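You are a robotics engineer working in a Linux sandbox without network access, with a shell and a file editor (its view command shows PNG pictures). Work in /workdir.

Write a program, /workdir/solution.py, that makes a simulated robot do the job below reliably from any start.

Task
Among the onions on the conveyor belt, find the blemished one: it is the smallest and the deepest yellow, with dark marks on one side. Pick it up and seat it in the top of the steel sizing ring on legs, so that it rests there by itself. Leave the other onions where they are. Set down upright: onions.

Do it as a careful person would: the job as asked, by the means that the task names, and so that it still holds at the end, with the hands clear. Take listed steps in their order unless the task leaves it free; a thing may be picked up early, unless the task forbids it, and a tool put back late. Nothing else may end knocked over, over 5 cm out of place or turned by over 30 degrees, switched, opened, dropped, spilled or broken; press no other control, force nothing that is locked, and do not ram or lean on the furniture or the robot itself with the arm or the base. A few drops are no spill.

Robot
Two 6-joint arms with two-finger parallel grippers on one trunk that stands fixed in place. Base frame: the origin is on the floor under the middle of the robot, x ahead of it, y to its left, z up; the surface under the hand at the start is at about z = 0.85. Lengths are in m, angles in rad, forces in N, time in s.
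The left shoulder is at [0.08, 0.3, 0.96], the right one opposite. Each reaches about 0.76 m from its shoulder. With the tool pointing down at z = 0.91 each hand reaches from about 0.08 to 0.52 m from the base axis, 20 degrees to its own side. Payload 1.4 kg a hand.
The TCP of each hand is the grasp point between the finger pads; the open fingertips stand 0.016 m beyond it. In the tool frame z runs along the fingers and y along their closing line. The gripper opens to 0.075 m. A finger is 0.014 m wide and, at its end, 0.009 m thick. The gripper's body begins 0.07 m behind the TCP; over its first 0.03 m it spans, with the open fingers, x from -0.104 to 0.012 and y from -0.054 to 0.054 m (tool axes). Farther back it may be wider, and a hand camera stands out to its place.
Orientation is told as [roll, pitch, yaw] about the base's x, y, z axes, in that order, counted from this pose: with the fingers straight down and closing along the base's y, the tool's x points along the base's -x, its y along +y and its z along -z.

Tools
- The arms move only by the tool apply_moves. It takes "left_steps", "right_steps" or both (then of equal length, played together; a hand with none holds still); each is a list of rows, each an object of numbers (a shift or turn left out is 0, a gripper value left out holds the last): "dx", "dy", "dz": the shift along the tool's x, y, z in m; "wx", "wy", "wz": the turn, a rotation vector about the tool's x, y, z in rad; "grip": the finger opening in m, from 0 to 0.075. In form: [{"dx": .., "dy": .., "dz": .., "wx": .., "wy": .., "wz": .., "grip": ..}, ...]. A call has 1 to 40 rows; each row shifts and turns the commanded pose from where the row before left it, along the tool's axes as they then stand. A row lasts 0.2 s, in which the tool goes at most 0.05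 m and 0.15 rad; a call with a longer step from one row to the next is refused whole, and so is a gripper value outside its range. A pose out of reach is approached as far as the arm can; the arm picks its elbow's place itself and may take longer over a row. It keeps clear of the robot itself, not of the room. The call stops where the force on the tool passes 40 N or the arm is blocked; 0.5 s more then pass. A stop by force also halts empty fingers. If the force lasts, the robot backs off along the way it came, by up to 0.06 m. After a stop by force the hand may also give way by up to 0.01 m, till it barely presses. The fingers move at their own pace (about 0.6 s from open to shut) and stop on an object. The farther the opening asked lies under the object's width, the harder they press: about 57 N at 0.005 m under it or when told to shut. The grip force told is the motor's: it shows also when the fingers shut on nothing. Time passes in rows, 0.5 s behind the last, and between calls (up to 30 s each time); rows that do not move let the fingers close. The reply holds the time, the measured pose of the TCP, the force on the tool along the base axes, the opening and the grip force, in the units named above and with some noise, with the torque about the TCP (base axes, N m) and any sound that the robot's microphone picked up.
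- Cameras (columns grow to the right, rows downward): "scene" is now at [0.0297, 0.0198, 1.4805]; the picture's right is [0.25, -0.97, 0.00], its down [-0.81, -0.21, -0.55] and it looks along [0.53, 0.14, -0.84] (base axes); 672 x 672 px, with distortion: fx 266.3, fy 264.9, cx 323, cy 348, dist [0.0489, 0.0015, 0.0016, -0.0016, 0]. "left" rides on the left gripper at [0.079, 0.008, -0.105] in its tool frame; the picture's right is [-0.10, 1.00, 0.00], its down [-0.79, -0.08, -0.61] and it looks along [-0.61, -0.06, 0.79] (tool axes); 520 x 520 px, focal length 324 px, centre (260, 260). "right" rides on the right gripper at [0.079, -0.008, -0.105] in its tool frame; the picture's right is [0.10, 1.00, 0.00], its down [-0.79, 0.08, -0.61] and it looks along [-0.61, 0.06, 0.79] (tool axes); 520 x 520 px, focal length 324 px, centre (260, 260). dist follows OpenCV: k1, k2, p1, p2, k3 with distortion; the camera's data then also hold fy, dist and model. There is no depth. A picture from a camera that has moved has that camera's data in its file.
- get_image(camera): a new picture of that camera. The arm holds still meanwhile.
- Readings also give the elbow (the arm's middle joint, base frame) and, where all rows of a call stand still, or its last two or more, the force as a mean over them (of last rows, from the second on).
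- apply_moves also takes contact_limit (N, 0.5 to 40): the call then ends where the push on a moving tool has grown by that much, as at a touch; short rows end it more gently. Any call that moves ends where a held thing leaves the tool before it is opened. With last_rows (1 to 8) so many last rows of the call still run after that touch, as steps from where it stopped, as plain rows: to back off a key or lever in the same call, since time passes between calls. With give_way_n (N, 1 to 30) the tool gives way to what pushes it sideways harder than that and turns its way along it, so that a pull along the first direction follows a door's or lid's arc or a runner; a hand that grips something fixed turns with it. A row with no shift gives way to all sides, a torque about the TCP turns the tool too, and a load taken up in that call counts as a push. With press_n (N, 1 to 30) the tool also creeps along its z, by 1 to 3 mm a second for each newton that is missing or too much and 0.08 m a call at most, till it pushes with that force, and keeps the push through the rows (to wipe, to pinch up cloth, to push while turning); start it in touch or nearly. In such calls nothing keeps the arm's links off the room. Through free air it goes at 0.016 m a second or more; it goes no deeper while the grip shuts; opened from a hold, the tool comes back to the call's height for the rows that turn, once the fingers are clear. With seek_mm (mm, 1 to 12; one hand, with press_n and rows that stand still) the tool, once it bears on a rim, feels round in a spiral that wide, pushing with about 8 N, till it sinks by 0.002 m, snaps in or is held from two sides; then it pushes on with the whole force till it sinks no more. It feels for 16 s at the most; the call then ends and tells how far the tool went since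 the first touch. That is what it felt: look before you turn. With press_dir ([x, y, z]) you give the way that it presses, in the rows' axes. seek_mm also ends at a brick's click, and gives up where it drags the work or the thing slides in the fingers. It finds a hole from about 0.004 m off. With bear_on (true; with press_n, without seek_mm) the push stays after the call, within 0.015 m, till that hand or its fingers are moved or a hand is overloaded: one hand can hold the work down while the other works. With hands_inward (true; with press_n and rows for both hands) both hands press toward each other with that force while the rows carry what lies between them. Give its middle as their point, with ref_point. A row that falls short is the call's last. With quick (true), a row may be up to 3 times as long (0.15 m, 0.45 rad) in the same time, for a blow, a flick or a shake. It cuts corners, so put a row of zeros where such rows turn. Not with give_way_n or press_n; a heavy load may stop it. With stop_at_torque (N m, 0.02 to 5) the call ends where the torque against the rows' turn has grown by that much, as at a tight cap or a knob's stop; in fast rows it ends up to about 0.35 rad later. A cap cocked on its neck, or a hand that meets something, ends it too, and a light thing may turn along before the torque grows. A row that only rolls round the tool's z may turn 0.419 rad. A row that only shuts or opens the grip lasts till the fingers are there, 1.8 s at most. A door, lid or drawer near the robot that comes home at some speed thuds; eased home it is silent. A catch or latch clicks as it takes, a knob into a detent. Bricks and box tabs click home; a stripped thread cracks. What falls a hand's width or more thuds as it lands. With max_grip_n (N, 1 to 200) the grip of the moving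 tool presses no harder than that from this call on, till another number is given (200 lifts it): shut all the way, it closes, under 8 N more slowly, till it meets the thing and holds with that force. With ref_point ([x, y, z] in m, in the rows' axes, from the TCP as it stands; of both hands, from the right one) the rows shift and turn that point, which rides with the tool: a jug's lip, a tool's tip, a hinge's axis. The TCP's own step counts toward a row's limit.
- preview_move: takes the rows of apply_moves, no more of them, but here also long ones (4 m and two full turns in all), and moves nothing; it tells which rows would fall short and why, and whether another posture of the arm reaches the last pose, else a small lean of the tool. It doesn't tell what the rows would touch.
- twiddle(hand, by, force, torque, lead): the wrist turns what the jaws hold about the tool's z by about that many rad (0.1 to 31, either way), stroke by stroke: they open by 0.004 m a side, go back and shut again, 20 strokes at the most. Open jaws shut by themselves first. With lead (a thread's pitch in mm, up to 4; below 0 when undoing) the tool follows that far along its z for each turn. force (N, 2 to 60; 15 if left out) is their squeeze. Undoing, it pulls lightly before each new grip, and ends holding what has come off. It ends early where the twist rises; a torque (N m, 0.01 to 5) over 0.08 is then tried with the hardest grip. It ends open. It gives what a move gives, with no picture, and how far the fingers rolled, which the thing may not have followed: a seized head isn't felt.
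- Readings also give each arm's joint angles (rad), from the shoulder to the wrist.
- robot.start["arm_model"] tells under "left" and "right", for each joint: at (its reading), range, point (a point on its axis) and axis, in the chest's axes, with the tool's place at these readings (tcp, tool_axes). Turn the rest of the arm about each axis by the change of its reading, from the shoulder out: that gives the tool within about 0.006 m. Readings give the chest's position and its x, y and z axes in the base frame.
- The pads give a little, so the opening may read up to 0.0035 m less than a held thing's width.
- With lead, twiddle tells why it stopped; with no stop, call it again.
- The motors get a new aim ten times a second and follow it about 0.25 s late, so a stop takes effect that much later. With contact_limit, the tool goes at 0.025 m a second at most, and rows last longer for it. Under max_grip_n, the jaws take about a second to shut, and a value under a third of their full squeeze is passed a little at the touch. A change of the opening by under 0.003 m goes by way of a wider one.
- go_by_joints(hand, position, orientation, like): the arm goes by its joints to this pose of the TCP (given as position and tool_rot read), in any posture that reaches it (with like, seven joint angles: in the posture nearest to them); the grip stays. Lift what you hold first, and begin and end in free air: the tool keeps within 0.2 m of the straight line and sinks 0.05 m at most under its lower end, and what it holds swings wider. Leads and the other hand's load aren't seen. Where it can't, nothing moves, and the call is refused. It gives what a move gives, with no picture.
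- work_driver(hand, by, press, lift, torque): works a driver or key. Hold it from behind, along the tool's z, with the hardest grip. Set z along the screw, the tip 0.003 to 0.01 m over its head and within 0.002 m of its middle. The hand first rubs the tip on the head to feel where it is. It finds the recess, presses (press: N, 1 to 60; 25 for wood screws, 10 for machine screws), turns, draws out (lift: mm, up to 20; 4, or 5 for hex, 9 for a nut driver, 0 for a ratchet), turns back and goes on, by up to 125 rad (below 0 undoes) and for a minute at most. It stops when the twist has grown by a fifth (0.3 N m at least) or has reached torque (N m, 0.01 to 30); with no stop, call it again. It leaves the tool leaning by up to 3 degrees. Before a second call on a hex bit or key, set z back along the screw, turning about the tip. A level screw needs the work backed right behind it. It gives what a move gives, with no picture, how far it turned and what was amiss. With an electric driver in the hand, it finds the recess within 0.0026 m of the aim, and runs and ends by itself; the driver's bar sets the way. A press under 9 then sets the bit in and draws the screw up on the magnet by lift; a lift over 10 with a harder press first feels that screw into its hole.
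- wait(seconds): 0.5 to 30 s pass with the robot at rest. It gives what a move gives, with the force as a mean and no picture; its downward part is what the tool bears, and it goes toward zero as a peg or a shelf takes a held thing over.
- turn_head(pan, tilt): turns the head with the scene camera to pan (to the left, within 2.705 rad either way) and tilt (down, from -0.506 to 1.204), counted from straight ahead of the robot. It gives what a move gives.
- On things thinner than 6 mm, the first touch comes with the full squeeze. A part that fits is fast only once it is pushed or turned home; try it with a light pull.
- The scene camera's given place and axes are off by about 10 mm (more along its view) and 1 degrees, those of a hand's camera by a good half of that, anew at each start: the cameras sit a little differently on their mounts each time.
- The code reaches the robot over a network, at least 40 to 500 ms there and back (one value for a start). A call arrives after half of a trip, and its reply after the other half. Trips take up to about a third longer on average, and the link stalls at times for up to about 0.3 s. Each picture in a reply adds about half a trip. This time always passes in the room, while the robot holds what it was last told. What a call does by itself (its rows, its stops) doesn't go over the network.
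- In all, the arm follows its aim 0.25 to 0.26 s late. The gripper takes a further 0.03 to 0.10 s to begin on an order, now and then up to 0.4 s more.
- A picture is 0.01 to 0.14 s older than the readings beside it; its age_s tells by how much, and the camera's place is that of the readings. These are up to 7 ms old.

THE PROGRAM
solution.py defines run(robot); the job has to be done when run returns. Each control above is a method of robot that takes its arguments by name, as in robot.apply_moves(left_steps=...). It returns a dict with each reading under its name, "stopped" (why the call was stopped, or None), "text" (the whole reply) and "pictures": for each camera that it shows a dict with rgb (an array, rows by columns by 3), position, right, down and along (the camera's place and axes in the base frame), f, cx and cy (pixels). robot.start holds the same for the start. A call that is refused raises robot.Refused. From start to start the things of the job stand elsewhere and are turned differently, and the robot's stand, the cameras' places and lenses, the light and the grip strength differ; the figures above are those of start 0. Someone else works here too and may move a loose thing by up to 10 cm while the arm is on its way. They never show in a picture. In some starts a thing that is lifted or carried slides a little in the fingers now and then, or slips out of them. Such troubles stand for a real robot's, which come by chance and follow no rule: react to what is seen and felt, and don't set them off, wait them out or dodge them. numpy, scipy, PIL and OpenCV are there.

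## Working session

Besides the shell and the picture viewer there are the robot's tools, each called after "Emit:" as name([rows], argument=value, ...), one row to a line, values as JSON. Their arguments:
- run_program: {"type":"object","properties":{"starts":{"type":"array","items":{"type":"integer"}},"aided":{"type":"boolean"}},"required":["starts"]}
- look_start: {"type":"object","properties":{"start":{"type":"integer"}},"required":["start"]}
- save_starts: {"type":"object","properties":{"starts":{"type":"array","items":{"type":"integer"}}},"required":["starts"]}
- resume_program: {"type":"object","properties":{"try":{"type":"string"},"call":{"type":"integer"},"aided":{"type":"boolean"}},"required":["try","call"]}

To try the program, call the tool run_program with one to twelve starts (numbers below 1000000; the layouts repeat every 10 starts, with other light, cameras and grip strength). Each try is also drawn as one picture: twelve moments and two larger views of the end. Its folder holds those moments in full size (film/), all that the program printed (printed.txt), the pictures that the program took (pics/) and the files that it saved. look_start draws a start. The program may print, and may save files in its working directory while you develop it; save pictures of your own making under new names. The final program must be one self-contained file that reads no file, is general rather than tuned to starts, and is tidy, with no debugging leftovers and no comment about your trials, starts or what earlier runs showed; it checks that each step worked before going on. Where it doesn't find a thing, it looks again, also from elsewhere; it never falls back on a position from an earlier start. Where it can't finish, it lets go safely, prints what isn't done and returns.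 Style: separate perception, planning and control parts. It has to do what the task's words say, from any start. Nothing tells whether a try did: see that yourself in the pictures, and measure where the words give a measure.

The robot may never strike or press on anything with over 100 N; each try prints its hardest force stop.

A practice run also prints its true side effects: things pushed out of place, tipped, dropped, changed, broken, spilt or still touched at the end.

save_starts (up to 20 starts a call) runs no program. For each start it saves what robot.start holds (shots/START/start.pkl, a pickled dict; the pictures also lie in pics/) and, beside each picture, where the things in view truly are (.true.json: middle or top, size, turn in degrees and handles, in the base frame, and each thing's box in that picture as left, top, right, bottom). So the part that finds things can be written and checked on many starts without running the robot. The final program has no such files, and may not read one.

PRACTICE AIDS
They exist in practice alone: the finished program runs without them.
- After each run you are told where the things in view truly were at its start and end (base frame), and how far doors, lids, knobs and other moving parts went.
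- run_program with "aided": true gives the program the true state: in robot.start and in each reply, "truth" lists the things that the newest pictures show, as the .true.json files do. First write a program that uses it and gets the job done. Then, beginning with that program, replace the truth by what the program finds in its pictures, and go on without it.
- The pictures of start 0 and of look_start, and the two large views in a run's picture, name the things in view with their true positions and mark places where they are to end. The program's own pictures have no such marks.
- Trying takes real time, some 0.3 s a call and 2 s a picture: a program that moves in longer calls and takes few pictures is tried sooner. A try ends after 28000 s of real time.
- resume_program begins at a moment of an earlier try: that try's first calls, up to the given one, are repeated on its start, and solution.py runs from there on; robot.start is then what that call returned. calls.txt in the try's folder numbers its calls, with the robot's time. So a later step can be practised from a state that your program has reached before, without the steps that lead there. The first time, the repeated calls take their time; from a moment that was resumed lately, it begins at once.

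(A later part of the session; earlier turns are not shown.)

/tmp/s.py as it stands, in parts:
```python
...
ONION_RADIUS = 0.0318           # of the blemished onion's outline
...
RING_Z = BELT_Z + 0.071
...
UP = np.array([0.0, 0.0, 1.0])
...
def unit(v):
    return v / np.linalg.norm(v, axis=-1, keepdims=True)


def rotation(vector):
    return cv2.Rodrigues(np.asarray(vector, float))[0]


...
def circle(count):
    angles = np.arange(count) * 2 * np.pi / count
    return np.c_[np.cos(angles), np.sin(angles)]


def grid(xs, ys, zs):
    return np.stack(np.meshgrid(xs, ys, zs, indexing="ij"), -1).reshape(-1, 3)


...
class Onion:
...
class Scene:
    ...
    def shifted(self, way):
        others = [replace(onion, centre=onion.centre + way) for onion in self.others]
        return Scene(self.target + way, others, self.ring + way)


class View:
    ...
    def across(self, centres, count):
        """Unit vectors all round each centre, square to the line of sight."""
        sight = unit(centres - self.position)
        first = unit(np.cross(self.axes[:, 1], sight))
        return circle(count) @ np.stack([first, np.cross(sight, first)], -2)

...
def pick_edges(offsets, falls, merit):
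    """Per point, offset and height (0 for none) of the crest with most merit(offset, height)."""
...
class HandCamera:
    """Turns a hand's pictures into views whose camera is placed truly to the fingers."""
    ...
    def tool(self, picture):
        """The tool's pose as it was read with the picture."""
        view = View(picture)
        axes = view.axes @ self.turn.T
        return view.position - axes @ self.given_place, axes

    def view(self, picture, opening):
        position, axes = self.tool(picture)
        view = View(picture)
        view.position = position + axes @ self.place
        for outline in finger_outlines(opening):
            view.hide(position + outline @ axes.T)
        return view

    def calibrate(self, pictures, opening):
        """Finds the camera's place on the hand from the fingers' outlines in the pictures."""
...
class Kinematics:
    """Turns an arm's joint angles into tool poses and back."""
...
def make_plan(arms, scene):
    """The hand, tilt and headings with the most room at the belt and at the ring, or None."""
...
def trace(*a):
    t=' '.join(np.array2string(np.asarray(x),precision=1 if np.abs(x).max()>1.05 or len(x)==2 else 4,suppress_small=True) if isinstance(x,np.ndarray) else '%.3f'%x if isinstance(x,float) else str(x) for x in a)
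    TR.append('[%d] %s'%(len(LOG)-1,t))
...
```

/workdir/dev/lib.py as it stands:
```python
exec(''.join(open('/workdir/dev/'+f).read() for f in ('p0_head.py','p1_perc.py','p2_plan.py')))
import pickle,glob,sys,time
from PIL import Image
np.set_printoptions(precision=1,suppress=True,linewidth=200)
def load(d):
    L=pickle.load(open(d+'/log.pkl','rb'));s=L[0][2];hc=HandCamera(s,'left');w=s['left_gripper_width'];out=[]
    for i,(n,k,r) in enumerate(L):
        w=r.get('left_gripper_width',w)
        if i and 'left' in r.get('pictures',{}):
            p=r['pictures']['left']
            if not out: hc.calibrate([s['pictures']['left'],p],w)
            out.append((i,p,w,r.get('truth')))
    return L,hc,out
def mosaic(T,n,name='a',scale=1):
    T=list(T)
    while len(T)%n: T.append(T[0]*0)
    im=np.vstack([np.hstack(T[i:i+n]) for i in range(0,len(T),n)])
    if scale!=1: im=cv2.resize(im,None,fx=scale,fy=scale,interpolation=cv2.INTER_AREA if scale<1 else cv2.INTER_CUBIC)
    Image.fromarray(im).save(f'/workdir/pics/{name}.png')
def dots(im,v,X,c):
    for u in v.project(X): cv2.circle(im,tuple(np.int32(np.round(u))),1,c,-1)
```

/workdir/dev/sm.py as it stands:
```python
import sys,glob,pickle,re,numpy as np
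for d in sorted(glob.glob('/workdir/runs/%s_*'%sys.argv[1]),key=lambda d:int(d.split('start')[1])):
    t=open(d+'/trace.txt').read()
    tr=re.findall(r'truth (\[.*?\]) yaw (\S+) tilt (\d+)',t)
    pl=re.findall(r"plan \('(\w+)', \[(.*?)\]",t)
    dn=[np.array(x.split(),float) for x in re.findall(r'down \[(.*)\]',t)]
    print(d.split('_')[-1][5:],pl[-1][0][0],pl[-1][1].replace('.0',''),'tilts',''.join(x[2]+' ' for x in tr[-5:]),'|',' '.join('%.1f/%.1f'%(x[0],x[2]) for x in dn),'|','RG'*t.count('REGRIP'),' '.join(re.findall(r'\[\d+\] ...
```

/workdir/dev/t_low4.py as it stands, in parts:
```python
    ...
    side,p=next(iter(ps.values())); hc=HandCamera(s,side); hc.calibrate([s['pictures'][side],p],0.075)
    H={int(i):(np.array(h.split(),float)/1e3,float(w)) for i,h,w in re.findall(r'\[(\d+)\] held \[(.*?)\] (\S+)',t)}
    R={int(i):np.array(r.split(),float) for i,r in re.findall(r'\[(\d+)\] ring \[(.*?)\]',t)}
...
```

```bash
cd /workdir/dev; python3 sm.py 014 | cut -c1-150; grep -n -B14 -A14 'STOP' ../runs/014_start124/trace.txt | cut -c1-130; for s in 128 120; do grep -A12 DROPPED ../runs/014_start$s/trace.txt | grep 'truth\|SETB' | cut -c1-120; done; grep -B12 -A26 'SETBACK the ring is no' ../runs/014_start129/trace.txt | cut -c1-130
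```

```text
120 l 44, -0, -33 tilts 32 33 34 40 40  | -2.8/1.8 -1.3/1.3 -1.3/1.4 -0.7/1.4 |  [28] SETBACK the onion is not in the fingers Done
121 l 52, 33, -36 tilts 4 6 7 6 6  | -2.7/2.9 0.1/1.2 0.6/1.1 1.9/1.6 |  [29] SETBACK the hand's camera does not show the ring where the head's did Do
122 l 56, -59, -38 tilts 1 1 3 3 3  | -3.1/0.6 -2.7/0.2 -1.5/-0.6 |  [12] SETBACK the hand's camera does not show the onion where the head's did Done
124 l 54, -78, -27 tilts 31 32 33 33 33  | -4.3/1.6 -2.6/1.1 -2.1/0.9 -0.9/1.0 |  [29] SETBACK the hand's camera does not show the ring where the head
128 l 40, -20, -34 tilts 1 2 3 1 1  | -6.0/5.3 -3.2/3.5 -2.5/3.0 -2.5/2.2 -1.7/1.8 1.0/2.2 |  [28] SETBACK the onion is not in the fingers Done
129 l 64, -8, -30 tilts 1 2 3 7 7  | -1.8/4.3 -1.2/3.3 0.5/1.6 1.2/-0.3 |  [30] SETBACK the ring is no longer where it was [41] SETBACK the ring is ou
206 l 52, 0, -32 tilts 5 6 8 8 8  | -4.0/3.1 -1.0/0.6 -1.0/0.1 -0.9/0.2 |   Done
40-[33] again [0.574  0.0335 0.921 ] None
41-[34]       truth [0.517, 0.374, 0.974] yaw 94.000 tilt 2 ring [[0.561, 0.036, 0.886]] [0]
42-[34] held [ 2.9 -0.2  7.9] 0.064 0.947
43-[36]    bring err [ 2.1 -2.   3.7] rot [ -7.   -2.7 -11.2]
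44-[36]    miss [  2.8  -6.2 -21.3]
45-[37]    miss [ -1.3  -1.7 -11.2]
46-[38]    miss [ -4.5  -0.4 -11. ]
47-[39]    miss [ -6.9   0.6 -10.3]
48-[40]    miss [-7.6  1.9 -9.6]
49-[41]    miss [-6.9  1.7 -9.3]
50-[42]    miss [-6.4  1.6 -9.2]
51-[43]    miss [-5.9  1.7 -8.9]
52-[44]    miss [-5.5  1.8 -7.9]
53-[45]       truth [0.589, 0.164, 0.883] yaw 24.000 tilt 3 ring [[0.561, 0.036, 0.886]] [0]
54:[46] STOP stopped in row 2 (left hand): the force on the tool passed its limit at 40 N (the readings are from after the stop); 
55-[46] SETBACK a move was stopped: stopped in row 2 (left hand): the force on the tool passed its limit at 40 N (the readings are
56-[47]    bring err [-0.3 -2.4 -2.1] rot [ 8.5 24.2 -1.5]
57-[50]       truth [0.579, 0.138, 0.882] yaw 19.000 tilt 34 ring [] []
58-[50] plan ('left', [56.0, -77.0, -26.0], 0.5) [0.5911 0.1216 0.8826] [0.574  0.0335 0.921 ]
59-[52]       truth [0.579, 0.138, 0.882] yaw 19.000 tilt 34 ring [[0.561, 0.036, 0.886]] [0]
60-[52] sighted [0.5747 0.1356 0.8798] 0
61-[52] plan ('left', [54.0, -78.0, -27.0], 0.48) 6
62-[54]       truth [0.579, 0.138, 0.882] yaw 19.000 tilt 34 ring [[0.561, 0.036, 0.886]] [0]
63-[54] onion [0.5794 0.143  0.8862] [44.1  8.7 97.1] 0.320 0.994
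64-[55]    bring err [0.4 2.2 1.2] rot [-1.5 -0.3  0.4]
65-[56]       truth [0.579, 0.138, 0.882] yaw 19.000 tilt 34 ring [[0.561, 0.036, 0.886]] [0]
66-[56] onion [0.5791 0.1411 0.8847] [25.2 -1.  65.4] 0.309 0.988
67-[57]    bring err [-1.1 -0.6 -1.3] rot [-6.1 -2.5 -4. ]
68-[58]       truth [0.579, 0.138, 0.882] yaw 19.000 tilt 34 ring [[0.561, 0.036, 0.886]] [0]
[28]       truth [0.469, 0.16, 0.882] yaw 78.000 tilt 0 ring [[0.511, -0.014, 0.886]] [0]
[28] SETBACK the onion is not in the fingers
[32]       truth [0.469, 0.16, 0.882] yaw 78.000 tilt 0 ring [] []
[34]       truth [0.469, 0.16, 0.882] yaw 78.000 tilt 0 ring [[0.511, -0.014, 0.886]] [0]
[36]       truth [0.469, 0.16, 0.882] yaw 78.000 tilt 0 ring [[0.511, -0.014, 0.886]] [0]
[38]       truth [0.469, 0.16, 0.882] yaw 78.000 tilt 0 ring [[0.511, -0.014, 0.886]] [0]
[28]       truth [0.628, 0.297, 0.882] yaw 171.000 tilt 31 ring [[0.511, -0.014, 0.886]] [0]
[28] SETBACK the onion is not in the fingers
[32]       truth [0.628, 0.297, 0.882] yaw 171.000 tilt 31 ring [] []
[34]       truth [0.628, 0.297, 0.882] yaw 171.000 tilt 31 ring [[0.511, -0.014, 0.886]] [0]
[36]       truth [0.628, 0.297, 0.882] yaw 171.000 tilt 31 ring [[0.511, -0.014, 0.886]] [0]
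[38]       truth [0.628, 0.297, 0.882] yaw 171.000 tilt 31 ring [[0.511, -0.014, 0.886]] [0]
[22]       truth [0.682, 0.267, 0.961] yaw -151.000 tilt 2 ring [[0.511, 0.036, 0.886]] [0]
[22] held [ 2.  -0.4  6.1] 0.061 0.922
[24]       truth [0.484, -0.019, 0.977] yaw -179.000 tilt 1 ring [[0.511, 0.036, 0.886]] [0]
[24] held [0.1 0.3 8.5] 0.061 0.927
[26]       truth [0.448, 0.007, 0.977] yaw -179.000 tilt 1 ring [[0.511, 0.036, 0.886]] [0]
[26] held [0.2 0.3 8.4] 0.061 0.931
[28]       truth [0.503, -0.034, 0.982] yaw -179.000 tilt 2 ring [[0.511, 0.036, 0.886]] [0]
[28] held [-0.   0.2  8.7] 0.061 0.966
[28] ring [ 0.5041 -0.0266  0.9529] [ 7.3 -4.1] 0.535 gap [-0.4 -9.8 36.8]
[29]    bring err [-1.  -1.5 -4.2] rot [ 9.7 10.3  0.5]
[30]       truth [0.501, -0.029, 1.007] yaw -179.000 tilt 3 ring [[0.511, 0.036, 0.886]] [0]
[30] held [0.1 0.1 8.7] 0.061 0.970
[30] SETBACK the ring is no longer where it was
[31]       truth [0.501, -0.029, 1.007] yaw -179.000 tilt 3 ring [[0.511, 0.036, 0.886]] [0]
[31] held [0.1 0.2 8.8] 0.061 0.960
[34]       truth [0.52, 0.371, 0.968] yaw -132.000 tilt 2 ring [[0.511, 0.036, 0.886]] [0]
[34] again [0.499 0.067 0.921] None
[35]       truth [0.52, 0.371, 0.968] yaw -132.000 tilt 2 ring [[0.511, 0.036, 0.886]] [0]
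[35] held [-0.  -0.3  8.4] 0.061 0.957
[37]    bring err [-0.3114  0.7265 -0.9481] rot [ 4.   4.6 -3.5]
[37]    miss [ 11.4  -2.3 -15.6]
[38]    miss [ 2.5  0.9 -3.3]
[39]    miss [-0.8 -0.8 -1.4]
[40]       truth [0.752, 0.262, 0.883] yaw -149.000 tilt 4 ring [[0.511, 0.036, 0.886]] [0]
[41] SETBACK the ring is out of reach with this grasp
[42]    bring err [ 2.5 -3.8  3.7] rot [ -2.6 -15.8  -0. ]
[45]       truth [0.754, 0.262, 0.882] yaw -150.000 tilt 0 ring [[0.511, 0.036, 0.886]] [0]
[45] plan ('left', [64.0, -8.0, -30.0], 1.27) [0.7434 0.2842 0.8828] [0.499 0.067 0.921]
[47]       truth [0.754, 0.262, 0.882] yaw -150.000 tilt 0 ring [[0.511, 0.036, 0.886]] [0]
[47] sighted [0.7504 0.2578 0.8919] 0
[47] plan ('left', [64.0, -8.0, -30.0], 1.26) 6
[49]       truth [0.754, 0.262, 0.882] yaw -150.000 tilt 0 ring [[0.511, 0.036, 0.886]] [0]
[49] onion [0.7593 0.2617 0.8897] [ 65.2   5.6 120.2] 0.363 0.840
[50]    bring err [ -1.    2.5 -13.3] rot [-0.7 17.3  5.7]
[51]       truth [0.754, 0.262, 0.882] yaw -150.000 tilt 0 ring [[0.511, 0.036, 0.886]] [0]
[51] onion [0.7552 0.2633 0.888 ] [19.5 -0.7 50.5] 0.335 0.811
[52]    bring err [-0.1 -0.1  3.1] rot [ 3.6 -5.6 -0. ]
[53]       truth [0.754, 0.262, 0.882] yaw -150.000 tilt 0 ring [[0.511, 0.036, 0.886]] [0]
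[53] onion [0.7552 0.2607 0.8877] [19.9 -2.5 37.7] 0.325 0.888
```

View /workdir/runs/014_start124/film.png

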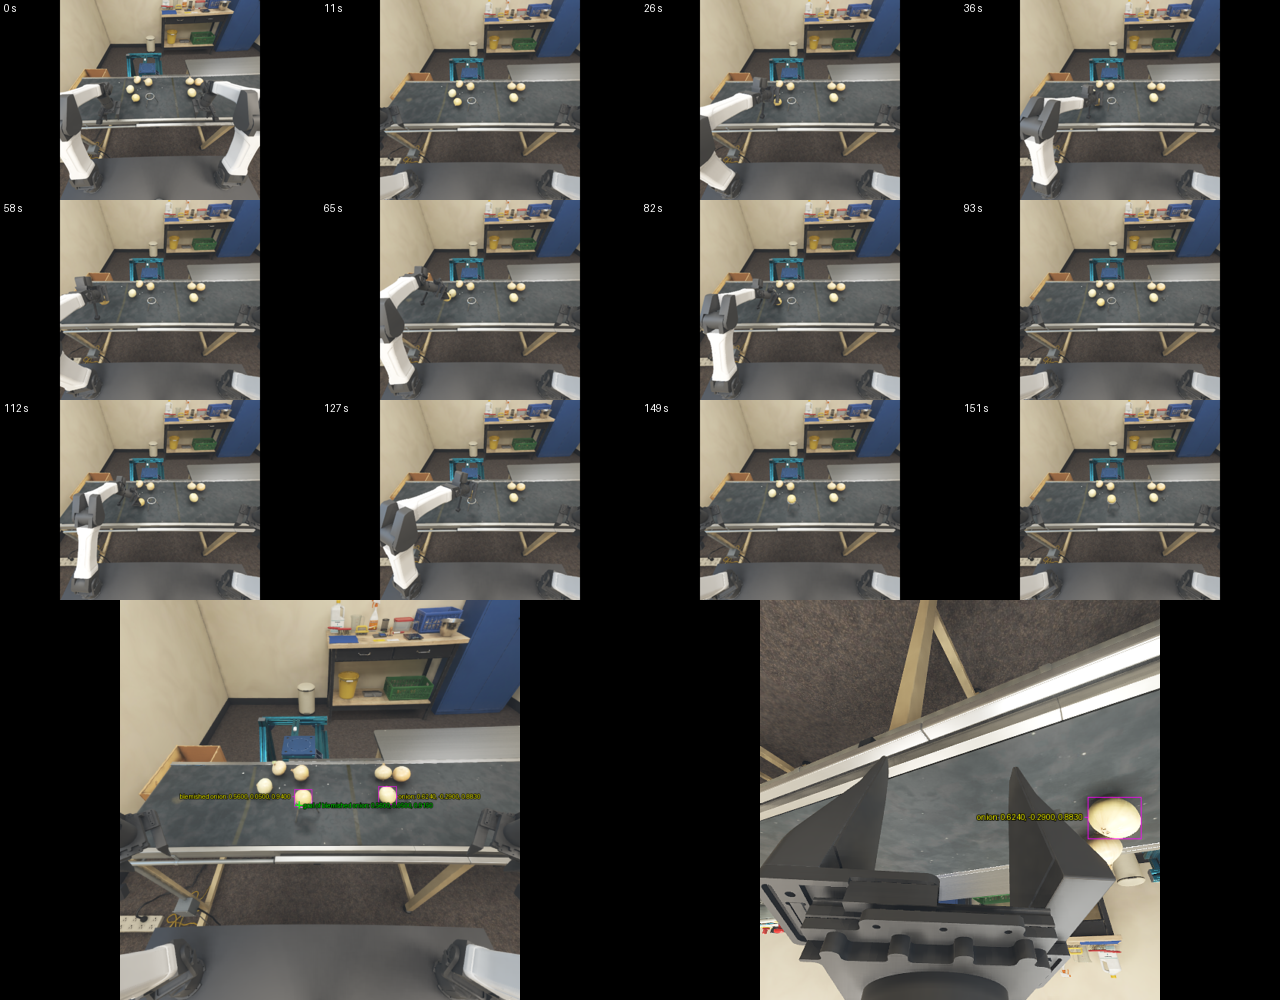

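```bash
cd /workdir/dev; cat > t_sl.py <<'E'
import glob,re,numpy as np
np.set_printoptions(precision=1,suppress=True,linewidth=200)
for d in sorted(glob.glob('/workdir/runs/01[0-9]_*')):
    t=open(d+'/trace.txt').read()
    H=[(int(i),np.array(h.split(),float),float(s)) for i,h,s in re.findall(r'\[(\d+)\] held \[(.*?)\] \S+ (0\.\d+|1\.0+)',t)]
    T={int(i):int(x) for i,x in re.findall(r'\[(\d+)\] +truth .*? tilt (\d+)',t)}
    if len(H)<2: continue
    ac=np.array([h@[.81,0,.58] for i,h,s in H]); al=np.array([h@[-.58,0,.81] for i,h,s in H])
    if np.abs(np.diff(ac)).max()>0.7: print(d[14:],'across',ac-ac[0],'along',al-al[0],[T.get(i) for i,_,_ in H] if T else '')
E
python3 t_sl.py; ls -d ../runs/01* | wc -l
```

```text
010_start10 across [ 0.  -0.4 -4.  -4.2 -4.  -4.2] along [ 0.  -2.1 -0.2  0.1  0.1  0.5] [1, 5, 4, 3, 3, 5]
010_start14 across [ 0.   0.1 -0.8 -0.9 -0.9 -0.8] along [ 0.   0.5 -2.6 -2.8 -2.7 -3.5] [0, 3, 1, 1, 1, 4]
010_start19 across [ 0.  -0.2 -0.2  0.7  0.3 -0.3] along [ 0.  -0.6 -1.2 -1.6 -0.7 -1.4] [1, 7, 19, 11, 13, 14]
011_start10 across [ 0.   0.1 -0.2 -1.8 -1.8 -1.6] along [ 0.  -0.1 -1.   0.1  0.1 -0.2] [0, 2, 2, 2, 2, 2]
012_start100 across [0.  0.2 2.6 2.5 2.5 2.5] along [ 0.  -0.9 -0.4 -0.2 -0.4 -0.2] [1, 3, 2, 2, 2, 2]
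012_start104 across [0.  0.5 0.8 3.6 8.4 8.4] along [ 0.   0.2 -0.1  1.   0.3  0.5] [0, 4, 1, 3, 4, 4]
012_start107 across [0.  5.3 9.1 9.2 9.2 9.1] along [ 0.   0.6 -0.4  0.   0.2  0.1] [0, 2, 4, 5, 5, 4]
013_start202 across [0.  0.5 3.7 3.6 3.6 3.5] along [ 0.  -1.1  0.4  0.2  0.6  0.3] 
013_start204 across [0.  1.9 2.  2.1 2.1 1.9] along [ 0.   0.  -0.2  0.4  0.2 -0.1] 
013_start208 across [ 0.   0.7 -0.1 -0.1 -0.1 -0. ] along [ 0.   1.2 -2.2 -1.9 -1.9 -1.2] 
014_start121 across [ 0.   0.2 -0.3 -0.3 -0.3 -0.3  2.2  2.2  2.2] along [ 0.  -0.1 -1.8 -1.8 -1.8 -2.   3.4  3.2  3.4] [0, 3, 3, 3, 2, 2, 6, 4, 6]
014_start124 across [ 0.   0.1 -0.3 -0.3 -0.3 -0.4  2.1  1.   1.9  2.3  2.6  2.2] along [ 0.  -0.7 -1.1 -1.3 -1.1 -1.2  0.5  1.5  4.3  4.8  3.9  5. ] [0, 3, 2, 3, 2, 2, 2, 34, 34, 35, 31, 32]
014_start128 across [ 0.   0.  -0.7 -0.9 -0.9 -0.9 -0.9] along [0.  0.4 3.3 2.1 2.3 2.5 2.6] [1, 3, 0, 2, 1, 1, 2]
014_start206 across [0.  0.1 3.1 3.1 3.1] along [ 0.   0.1 -1.6 -1.5 -1.5] [0, 3, 8, 5, 6]
45
```

```bash
cd /workdir/dev; python3 - <<'E'
import glob,pickle,numpy as np
mx=0;n=0
for d in sorted(glob.glob('/workdir/runs/01[0-9]_*')):
    L=pickle.load(open(d+'/log.pkl','rb'))
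    if 'truth' not in L[0][2]: continue
    n+=1
    P=[np.array(t['centre'])[:2] for _,_,r in L for t in r.get('truth',[]) if t['name']=='onion']
    U=[]
    for p in P:
        if not any(np.linalg.norm(p-u)<0.003 for u in U): U.append(p)
    if len(U)>6: print(d,len(U))
print(n)
E
cat > t_cov.py <<'E'
from lib import *
from multiprocessing import Pool
st=pickle.load(open('/workdir/shots/0/start.pkl','rb'))
arms={s:Kinematics(st,s) for s in ('left','right')}
O=np.array([[0.574,-0.34,0.883],[0.628,0.17,0.885],[0.716,-0.354,0.886],[0.708,-0.433,0.881],[0.759,0.123,0.881],[0.715,0.024,0.887]]);R=[.0356,.0345,.034,.036,.0345,.036]
def f(a):
    sh,x,y=a;t=np.array([x,y,.882])
    if np.linalg.norm(O[:,:2]-t[:2],axis=1).min()<0.08 or np.hypot(x-.51,y)<0.1: return '   .'
    sc=Scene(t,[Onion(o,r,0,1) for o,r in zip(O,R)],np.array([.51,0,RING_Z])).shifted(np.array([*sh,0]))
    p=make_plan(arms,sc)
    if p is None: return ' ###'
    return ('%s%d'%(p.side[0] if p.cost<1.5 else p.side[0].upper(),np.degrees(p.tilt)+.5)).rjust(4)
xs=np.arange(0.48,0.81,0.03);ys=np.arange(0.33,-0.1,-0.03)
with Pool(2) as P:
  for sh in ((0,0),(0.05,-0.05),(0.05,0.05),(-0.05,0)):
    print(sh,'\n     '+''.join('%4d'%round(y*100) for y in ys))
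    r=P.map(f,[(sh,x,y) for x in xs[::-1] for y in ys])
    for i,x in enumerate(xs[::-1]): print('%.2f '%x+''.join(r[i*len(ys):(i+1)*len(ys)]))
E
time OMP_NUM_THREADS=1 OPENBLAS_NUM_THREADS=1 python3 t_cov.py
```

```text
/workdir/runs/010_start10 7
/workdir/runs/010_start19 8
35
(0, 0) 
       33  30  27  24  21  18  15  12   9   6   3   0  -3  -6  -9
0.81  ### ### ### ### ###   .   .   .   . ### ### ### ### ### ###
0.78  L62 L62 L62 L64 L64   .   .   .   .   .   .   . ### ### ###
0.75  l58 l58 l58 l58 l62   .   .   .   .   .   .   .   . ### R64
0.72  l54 l54 l54 l52 l50   .   .   .   .   .   .   .   . r62 r58
0.69  l52 l52 l54 l60   .   .   .   .   .   .   .   .   . r58 r54
0.66  l48 l48 l50   .   .   .   .   . l46   .   .   .   . r52 r52
0.63  l46 l46 l46   .   .   .   .   . l46 l44 l44 r46 r54 r54 r48
0.60  l44 l44 l44   .   .   .   .   . l46 l38   .   .   . r38 r46
0.57  l42 l42 l42 l44   .   .   .   . l36   .   .   .   .   . r52
0.54  l42 l42 l42 l42 l42 l42 l42 l42   .   .   .   .   .   .   .
0.51  l42 l42 l42 l42 l42 l42 l42 l44   .   .   .   .   .   .   .
0.48  l40 l40 l40 l40 l40 l40 l42 l42   .   .   .   .   .   .   .
(0.05, -0.05) 
       33  30  27  24  21  18  15  12   9   6   3   0  -3  -6  -9
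0.81  ### ### ### ### ###   .   .   .   . ### ### ### ### ### ###
0.78  ### ### ### ### ###   .   .   .   .   .   .   . ### ### ###
0.75  ### ### ### ### ###   .   .   .   .   .   .   .   . ### ###
0.72  l60 l62 l62 L64 ###   .   .   .   .   .   .   .   . ### ###
0.69  l56 l56 l58 l62   .   .   .   .   .   .   .   .   . r62 r58
0.66  l54 l54 l56   .   .   .   .   . ###   .   .   .   . r56 r54
0.63  l52 l52 l54   .   .   .   .   . ### L56 L62 R50 r58 r54 r52
0.60  l52 l52 l52   .   .   .   .   . l56 l56   .   .   . r42 r50
0.57  l52 l52 l52 l52   .   .   .   . l50   .   .   .   .   . r56
0.54  l50 l50 l50 l50 l52 l52 l52 l52   .   .   .   .   .   .   .
0.51  l50 l50 l50 l50 l50 l50 l50 l52   .   .   .   .   .   .   .
0.48  l50 l50 l50 l50 l50 l50 r50 l50   .   .   .   .   .   .   .
(0.05, 0.05) 
       33  30  27  24  21  18  15  12   9   6   3   0  -3  -6  -9
0.81  ### ### ### ### ###   .   .   .   . ### ### ### ### ### ###
0.78  ### ### ### ### ###   .   .   .   .   .   .   . ### ### ###
0.75  ### ### ### ### ###   .   .   .   .   .   .   .   . ### ###
0.72  l62 l62 l62 L64 ###   .   .   .   .   .   .   .   . ### ###
0.69  l56 l56 l58 l62   .   .   .   .   .   .   .   .   . ### ###
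0.66  l54 l54 l56   .   .   .   .   . ###   .   .   .   . r62 r60
0.63  l52 l50 l52   .   .   .   .   . ### l48 l60 L50 R62 r60 r56
0.60  l48 l48 l48   .   .   .   .   . l56 l42   .   .   . r58 r56
0.57  l46 l46 l46 l46   .   .   .   . l46   .   .   .   .   . r60
0.54  l46 l46 l44 l44 l44 l46 l46 l46   .   .   .   .   .   .   .
0.51  l44 l44 l44 l44 l44 l44 l44 l46   .   .   .   .   .   .   .
0.48  l44 l44 l44 l44 l44 l44 l44 l44   .   .   .   .   .   .   .
(-0.05, 0) 
       33  30  27  24  21  18  15  12   9   6   3   0  -3  -6  -9
0.81  l60 l60 l60 l60 l62   .   .   .   . ### ### ### ### ### ###
0.78  l54 l54 l54 l56 l60   .   .   .   .   .   .   . ### r62 r60
0.75  l52 l52 l52 l50 l58   .   .   .   .   .   .   .   . r62 r56
0.72  l48 l48 l46 l44 l44   .   .   .   .   .   .   .   . r58 r52
0.69  l44 l44 l46 l40   .   .   .   .   .   .   .   .   . r54 r48
0.66  l42 l42 l44   .   .   .   .   . l40   .   .   .   . r46 r46
0.63  l42 l42 l44   .   .   .   .   . l38 l40 l36 r38 r36 r38 r44
0.60  l40 l40 l42   .   .   .   .   . l38 l32   .   .   . r32 r42
0.57  l40 l40 l40 l40   .   .   .   . l30   .   .   .   .   . r44
0.54  l38 l38 l38 l38 l38 l38 l40 l40   .   .   .   .   .   .   .
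0.51  l36 l36 l36 l38 l38 l38 l38 l40   .   .   .   .   .   .   .
0.48  l34 l34 l34 l36 l36 r48 r44 l38   .   .   .   .   .   .   .
real	3m53.179s
user	7m20.621s
sys	0m0.317s
```

```bash
cd /workdir/dev; cat t_gap.py; sed -n '/start \[/,$p' ../runs/012_start101/trace.txt | cut -c1-110; python3 - <<'E'
import pickle
L=pickle.load(open('/workdir/runs/012_start101/log.pkl','rb'))
for t in L[-4][2]['truth'] if 'truth' in L[-4][2] else L[-1][2]['truth']: print(t)
E
```

```text
exec(open('lib.py').read())
import os
def collect(pats):
    D=[]
    for d in sorted(sum((glob.glob('/workdir/runs/%s_*'%p) for p in pats),[])):
        if not os.path.exists(d+'/log.pkl'): continue
        L,hc,out=load(d)
        for i,p,w,tr in out:
            if w>0.07 or not tr: continue
            b=[t for t in tr if t['name'].startswith('blem')]; g=[t for t in tr if 'top' in t]
            if not b or not g: continue
            ring0=np.array(g[0]['top']);ring0[2]=.921
            c=np.array(b[0]['centre'])-rotation([0,0,np.radians(b[0]['yaw'])])@[.0003,.0018,0]
            if np.linalg.norm(c[:2]-ring0[:2])>0.03 or c[2]<0.957: continue
            D.append((d.split('/')[-1],i,hc,p,w,c,ring0,b[0]['yaw'],b[0]['tilt']))
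    return D
if __name__=='__main__':
    D=collect(['006','007','010']);pickle.dump([(d,i,(hc.turn,hc.given_place,hc.place),p,w,c,r,y,t) for d,i,hc,p,w,c,r,y,t in D],open('gap.pkl','wb'))
    R=[]
    for d,i,hc,p,w,c,ring0,yaw,tl in D:
        v=hc.view(p,w); pos,ax=hc.tool(p)
        o=locate_onion(v,pos+ax@GRASP_POINT,0.018)
        v.hide(o.centre + 1.06 * ONION_RADIUS * v.across(o.centre, 32))
        r=locate_ring(v,ring0+o.centre-c,0.012)
        if r is None: continue
        gap=-rotation(np.cross(r.normal,UP))@(r.centre-o.centre); e=gap-(c-ring0)
        h=np.arctan2(ax[1,2],ax[0,2]);e=rotation([0,0,-h])@e*1e3
        R.append(((yaw-np.degrees(h))%360,d,i,np.degrees(np.arccos(-ax[2,2])),w*1e3,gap[2]*1e3,e,o.support,r.support))
    for r in sorted(R,key=lambda r:(round(r[0]/8),r[1])): print('%4.0f %s %d tilt %2.0f w %.1f gap %2.0f err %s %.2f %.2f'%r)
[37]    start [-5.4  0.5 10.8]
[38]    down [-6.2 -1.1  5.6]
[39]       truth [0.505, 0.051, 0.946] yaw -24.000 tilt 2 ring [[0.511, 0.036, 0.886]] [0]
[40]    down [-3.3 -0.4  3.7]
[41]       truth [0.508, 0.049, 0.944] yaw -24.000 tilt 2 ring [[0.511, 0.036, 0.887]] [0]
[42]    down [-1.4 -0.5  2.6]
[43]       truth [0.509, 0.048, 0.942] yaw -24.000 tilt 2 ring [[0.511, 0.036, 0.886]] [0]
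[44]    down [-0.5 -0.5  2.5]
[45]       truth [0.51, 0.048, 0.942] yaw -24.000 tilt 2 ring [[0.511, 0.036, 0.887]] [0]
[46]    down [0.4 0.1 2.7]
[47]       truth [0.511, 0.048, 0.942] yaw -24.000 tilt 2 ring [[0.511, 0.036, 0.887]] [1]
[49]    bring err [ 1.  -1.2  1.4] rot [-2.4 -7.8 -1.8]
[50]       truth [0.511, 0.051, 0.939] yaw -24.000 tilt 10 ring [[0.511, 0.036, 0.886]] [0]
[50] onion [0.5057 0.0448 0.9441] [28.8 -0.2 37.7] 0.239 0.961
[50] final [-0.4874 -0.7896 -0.2845]
[53]       truth [0.511, 0.051, 0.939] yaw -24.000 tilt 10 ring [[0.511, 0.036, 0.886]] [0]
{'name': 'blemished onion', 'centre': [0.511, 0.051, 0.939], 'size': [0.065, 0.064, 0.065], 'yaw': -24.0, 'tilt': 10, 'foot_top_z': [0.9, 0.978]}
{'name': 'small sizing ring', 'top': [0.51, 0.05, 0.915], 'size': [0.08, 0.08], 'yaw': 0.0}
{'name': 'small sizing ring', 'centre': [0.511, 0.036, 0.886], 'size': [0.114, 0.1, 0.076], 'yaw': 0.0, 'tilt': 0, 'foot_top_z': [0.849, 0.924]}
{'name': 'onion', 'centre': [0.715, 0.074, 0.887], 'size': [0.073, 0.082, 0.073], 'yaw': 0.0, 'tilt': 0, 'foot_top_z': [0.85, 0.923]}
{'name': 'onion', 'centre': [0.628, 0.22, 0.885], 'size': [0.073, 0.066, 0.071], 'yaw': 0.0, 'tilt': 0, 'foot_top_z': [0.85, 0.921]}
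{'name': 'onion', 'centre': [0.759, 0.173, 0.881], 'size': [0.076, 0.069, 0.061], 'yaw': 0.0, 'tilt': 0, 'foot_top_z': [0.85, 0.911]}
{'name': 'onion', 'centre': [0.574, -0.29, 0.883], 'size': [0.075, 0.072, 0.067], 'yaw': 0.0, 'tilt': 0, 'foot_top_z': [0.85, 0.917]}
{'name': 'onion', 'centre': [0.716, -0.304, 0.886], 'size': [0.071, 0.073, 0.072], 'yaw': 0.0, 'tilt': 0, 'foot_top_z': [0.85, 0.922]}
```

```bash
cd /workdir/dev; cat > t_cap.py <<'E'
from lib import *
import re
def belly(view,centre,normal):
    count=180
    outward=view.across(centre,count)
    rad=ONION_RADIUS/np.sqrt(1-(ONION_RADIUS/np.linalg.norm(centre-view.position))**2)
    offsets,falls,seen=view.falls(view.tone,centre+rad*outward,outward,0.006)
    falls=cv2.morphologyEx(falls,cv2.MORPH_TOPHAT,np.ones((1,13)))
    found,h=pick_edges(offsets,falls,lambda o,h:h*np.exp(-(o/0.0015)**2/3))
    side=unit(np.cross(normal,centre-view.position)); up=unit(np.cross(centre-view.position,side))
    ang=np.degrees(np.arctan2(outward@side,-(outward@up)))
    return ang,found,h*seen
import matplotlib; matplotlib.use('Agg'); import matplotlib.pyplot as plt
R=[]
for d in sorted(glob.glob('/workdir/runs/01[124]_*')):
    L=pickle.load(open(d+'/log.pkl','rb'));s=L[0][2];t=open(d+'/trace.txt').read()
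    if 'SETB' in t: continue
    ps={i:(c,p) for i,(_,k,r) in enumerate(L) for c,p in r.get('pictures',{}).items() if i>0 and c!='scene'}
    side,p=next(iter(ps.values())); hc=HandCamera(s,side); hc.calibrate([s['pictures'][side],p],0.075)
    H=[(int(i),np.array(h.split(),float)/1e3,float(w)) for i,h,w in re.findall(r'\[(\d+)\] held \[(.*?)\] (\S+)',t)]
    tr=[(np.array(eval(a)),float(y),int(b)) for a,y,b in re.findall(r'truth (\[.*?\]) yaw (\S+) tilt (\d+)',t)]
    dn=np.array(re.findall(r'down \[(.*)\]',t)[-1].split(),float)
    cur=[]
    for i,h,w in H[-4:-1]:
        p=ps[i][1];v=hc.view(p,w);pos,ax=hc.tool(p);cen=pos+ax@h
        cur.append(belly(v,cen,UP))
    hd=np.arctan2(ax[1,2],ax[0,2]);e=rotation([0,0,-hd])@(tr[-1][0]-tr[-3][0])*1e3
    R.append(((tr[-3][1]-np.degrees(hd))%360,d[-3:],np.degrees(np.arccos(-ax[2,2])),e,dn,tr[-3][2],tr[-1][2],cur))
R.sort(key=lambda r:r[0])
fig,A=plt.subplots(5,4,figsize=(16,11))
for r,a in zip(R,A.ravel()):
    o=[]
    for ang,f,h in r[7]:
        k=h>2;a.plot(ang[k],f[k]*1e3,'.',ms=3)
        o.append([np.median(f[k&(np.abs(ang-c)<12)])*1e3 if (k&(np.abs(ang-c)<12)).any() else np.nan for c in (-58,58)])
    o=np.array(o)
    a.set_ylim(-3,3);a.grid();a.set_title('%s yaw %.0f t%.0f move %s'%(r[1],r[0],r[2],r[3]),fontsize=9)
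    print('%3.0f %s t%.0f'%r[:3],'true move',r[3],'last',r[4],'tilt',r[5],r[6],'belly side',(o[:,1]-o[:,0])/2/.85,'width',(o[:,1]+o[:,0])/2)
plt.tight_layout();plt.savefig('/workdir/pics/a.png',dpi=80)
E
python3 t_cap.py
```

```text
Traceback (most recent call last):
  File "/workdir/dev/t_cap.py", line 13, in <module>
    import matplotlib; matplotlib.use('Agg'); import matplotlib.pyplot as plt
    ^^^^^^^^^^^^^^^^^
ModuleNotFoundError: No module named 'matplotlib'
```

```bash
cd /workdir/dev; python3 - <<'E'
s=open('t_cap.py').read()
s=s.replace("import matplotlib; matplotlib.use('Agg'); import matplotlib.pyplot as plt\n","")
s=s.replace("fig,A=plt.subplots(5,4,figsize=(16,11))\nfor r,a in zip(R,A.ravel()):\n","T=[]\nfor r in R:\n    im=np.full((180,360,3),255,np.uint8);T.append(im);im[90]=180;im[:,[0,122,180,238]]=180;im[[60,120]]=225\n")
s=s.replace("a.plot(ang[k],f[k]*1e3,'.',ms=3)","[cv2.circle(im,(int(x+180),int(90-y*3e4)),1,(0,0,200),-1) for x,y in zip(ang[k],f[k])]")
s=s.replace("a.set_ylim(-3,3);a.grid();a.set_title('%s yaw %.0f t%.0f move %s'%(r[1],r[0],r[2],r[3]),fontsize=9)","cv2.putText(im,'%s yaw %.0f t%.0f move %s'%(r[1],r[0],r[2],r[3]),(4,14),0,0.45,(0,0,0))")
s=s.replace("plt.tight_layout();plt.savefig('/workdir/pics/a.png',dpi=80)","mosaic(T,4)")
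open('t_cap.py','w').write(s)
E
python3 t_cap.py 2>&1 | grep -v Warn
```

```text
  5 101 t40 true move [-1.5  2.6 -3. ] last [0.4 0.1 2.7] tilt 2 10 belly side [-0.4 -0.6 -0.7] width [0.2 0.1 0.3]
  5 t21 t42 true move [-1.9  1.2 -2. ] last [1.1 0.2 1.1] tilt 2 4 belly side [-0.7 -0.7 -0.6] width [0.  0.  0.1]
 83 107 t48 true move [-3.6 -0.  -1. ] last [-0.5 -0.2  0.8] tilt 3 6 belly side [-0.  -0.1 -0.1] width [0.3 0.2 0.3]
124 104 t48 true move [-3.1 -0.5  0. ] last [ 0.5 -0.4  0.6] tilt 3 5 belly side [1.3 1.  0.6] width [0.5 0.7 0.4]
129 108 t44 true move [-1.4  0.3  0. ] last [-1.5 -0.1  2.1] tilt 2 1 belly side [1.1 0.5 0.8] width [0.5 0.2 0.3]
132 t14 t48 true move [0. 0. 0.] last [-2.6 -0.1  0.9] tilt 1 2 belly side [0.4 0.6 0.4] width [0.3 0.4 0.4]
134 t18 t44 true move [-0.8 -0.6  0. ] last [-2.2  0.6 -0.5] tilt 1 2 belly side [1.1 1.2 1.2] width [ 0.3 -0.   0. ]
203 110 t56 true move [ 0.3 -2.2 -1. ] last [ 1.1  0.6 -0.5] tilt 3 5 belly side [0.5 0.6 0.6] width [-0.3 -0.4 -0.3]
203 100 t56 true move [-3.1 -0.8 -2. ] last [ 3.7 -0.9  0.4] tilt 2 1 belly side [0.8 0.6 0.5] width [-0.4 -0.3 -0.4]
206 t10 t54 true move [-6.4  0.6 -5. ] last [5.2 0.2 3. ] tilt 3 8 belly side [0.9 0.8 0.9] width [-0.4 -0.3 -0.3]
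208 112 t44 true move [ 0.4 -1.4 -1. ] last [ 0.3  0.3 -0.7] tilt 3 6 belly side [0.5 0.5 0.4] width [-0.7 -0.6 -0.7]
218 109 t60 true move [ 0.  0. -1.] last [ 1.3 -0.5 -0.9] tilt 3 3 belly side [0.7 0.3 0.3] width [-0.4 -0.3 -0.2]
218 t19 t60 true move [ 0.5 -0.9 -1. ] last [ 1.1 -0.7 -0.1] tilt 3 3 belly side [0.6 0.4 0.4] width [-0.1 -0.2 -0.2]
267 206 t52 true move [ 0.  0. -1.] last [-0.9 -0.2  0.2] tilt 8 8 belly side [-0.  -0.2  0.1] width [0.8 0.5 0.6]
269 106 t50 true move [0. 0. 0.] last [-1.2  2.5 -0.9] tilt 3 3 belly side [-0.2 -0.2 -0.2] width [0.5 0.6 0.5]
321 102 t54 true move [-4.2  0.5 -1. ] last [3.3 2.4 0.8] tilt 2 1 belly side [-0.8 -0.6 -0.8] width [0.1 0.3 0.2]
329 t12 t57 true move [ 3.1  2.5 -3. ] last [ 0.9 -0.1  1.6] tilt 4 12 belly side [-0.9 -0.7 -1. ] width [ 0.2 -0.1 -0.2]
350 105 t34 true move [-0.9 -0.5  0. ] last [-0.6  1.1  1.1] tilt 4 2 belly side [-0.8 -0.8 -0.8] width [-0.5 -0.5 -0.5]
354 103 t48 true move [-2.2 -0.3  0. ] last [ 1.4 -0.   0.6] tilt 2 1 belly side [-1.  -1.  -0.9] width [-0.5 -0.6 -0.6]
```

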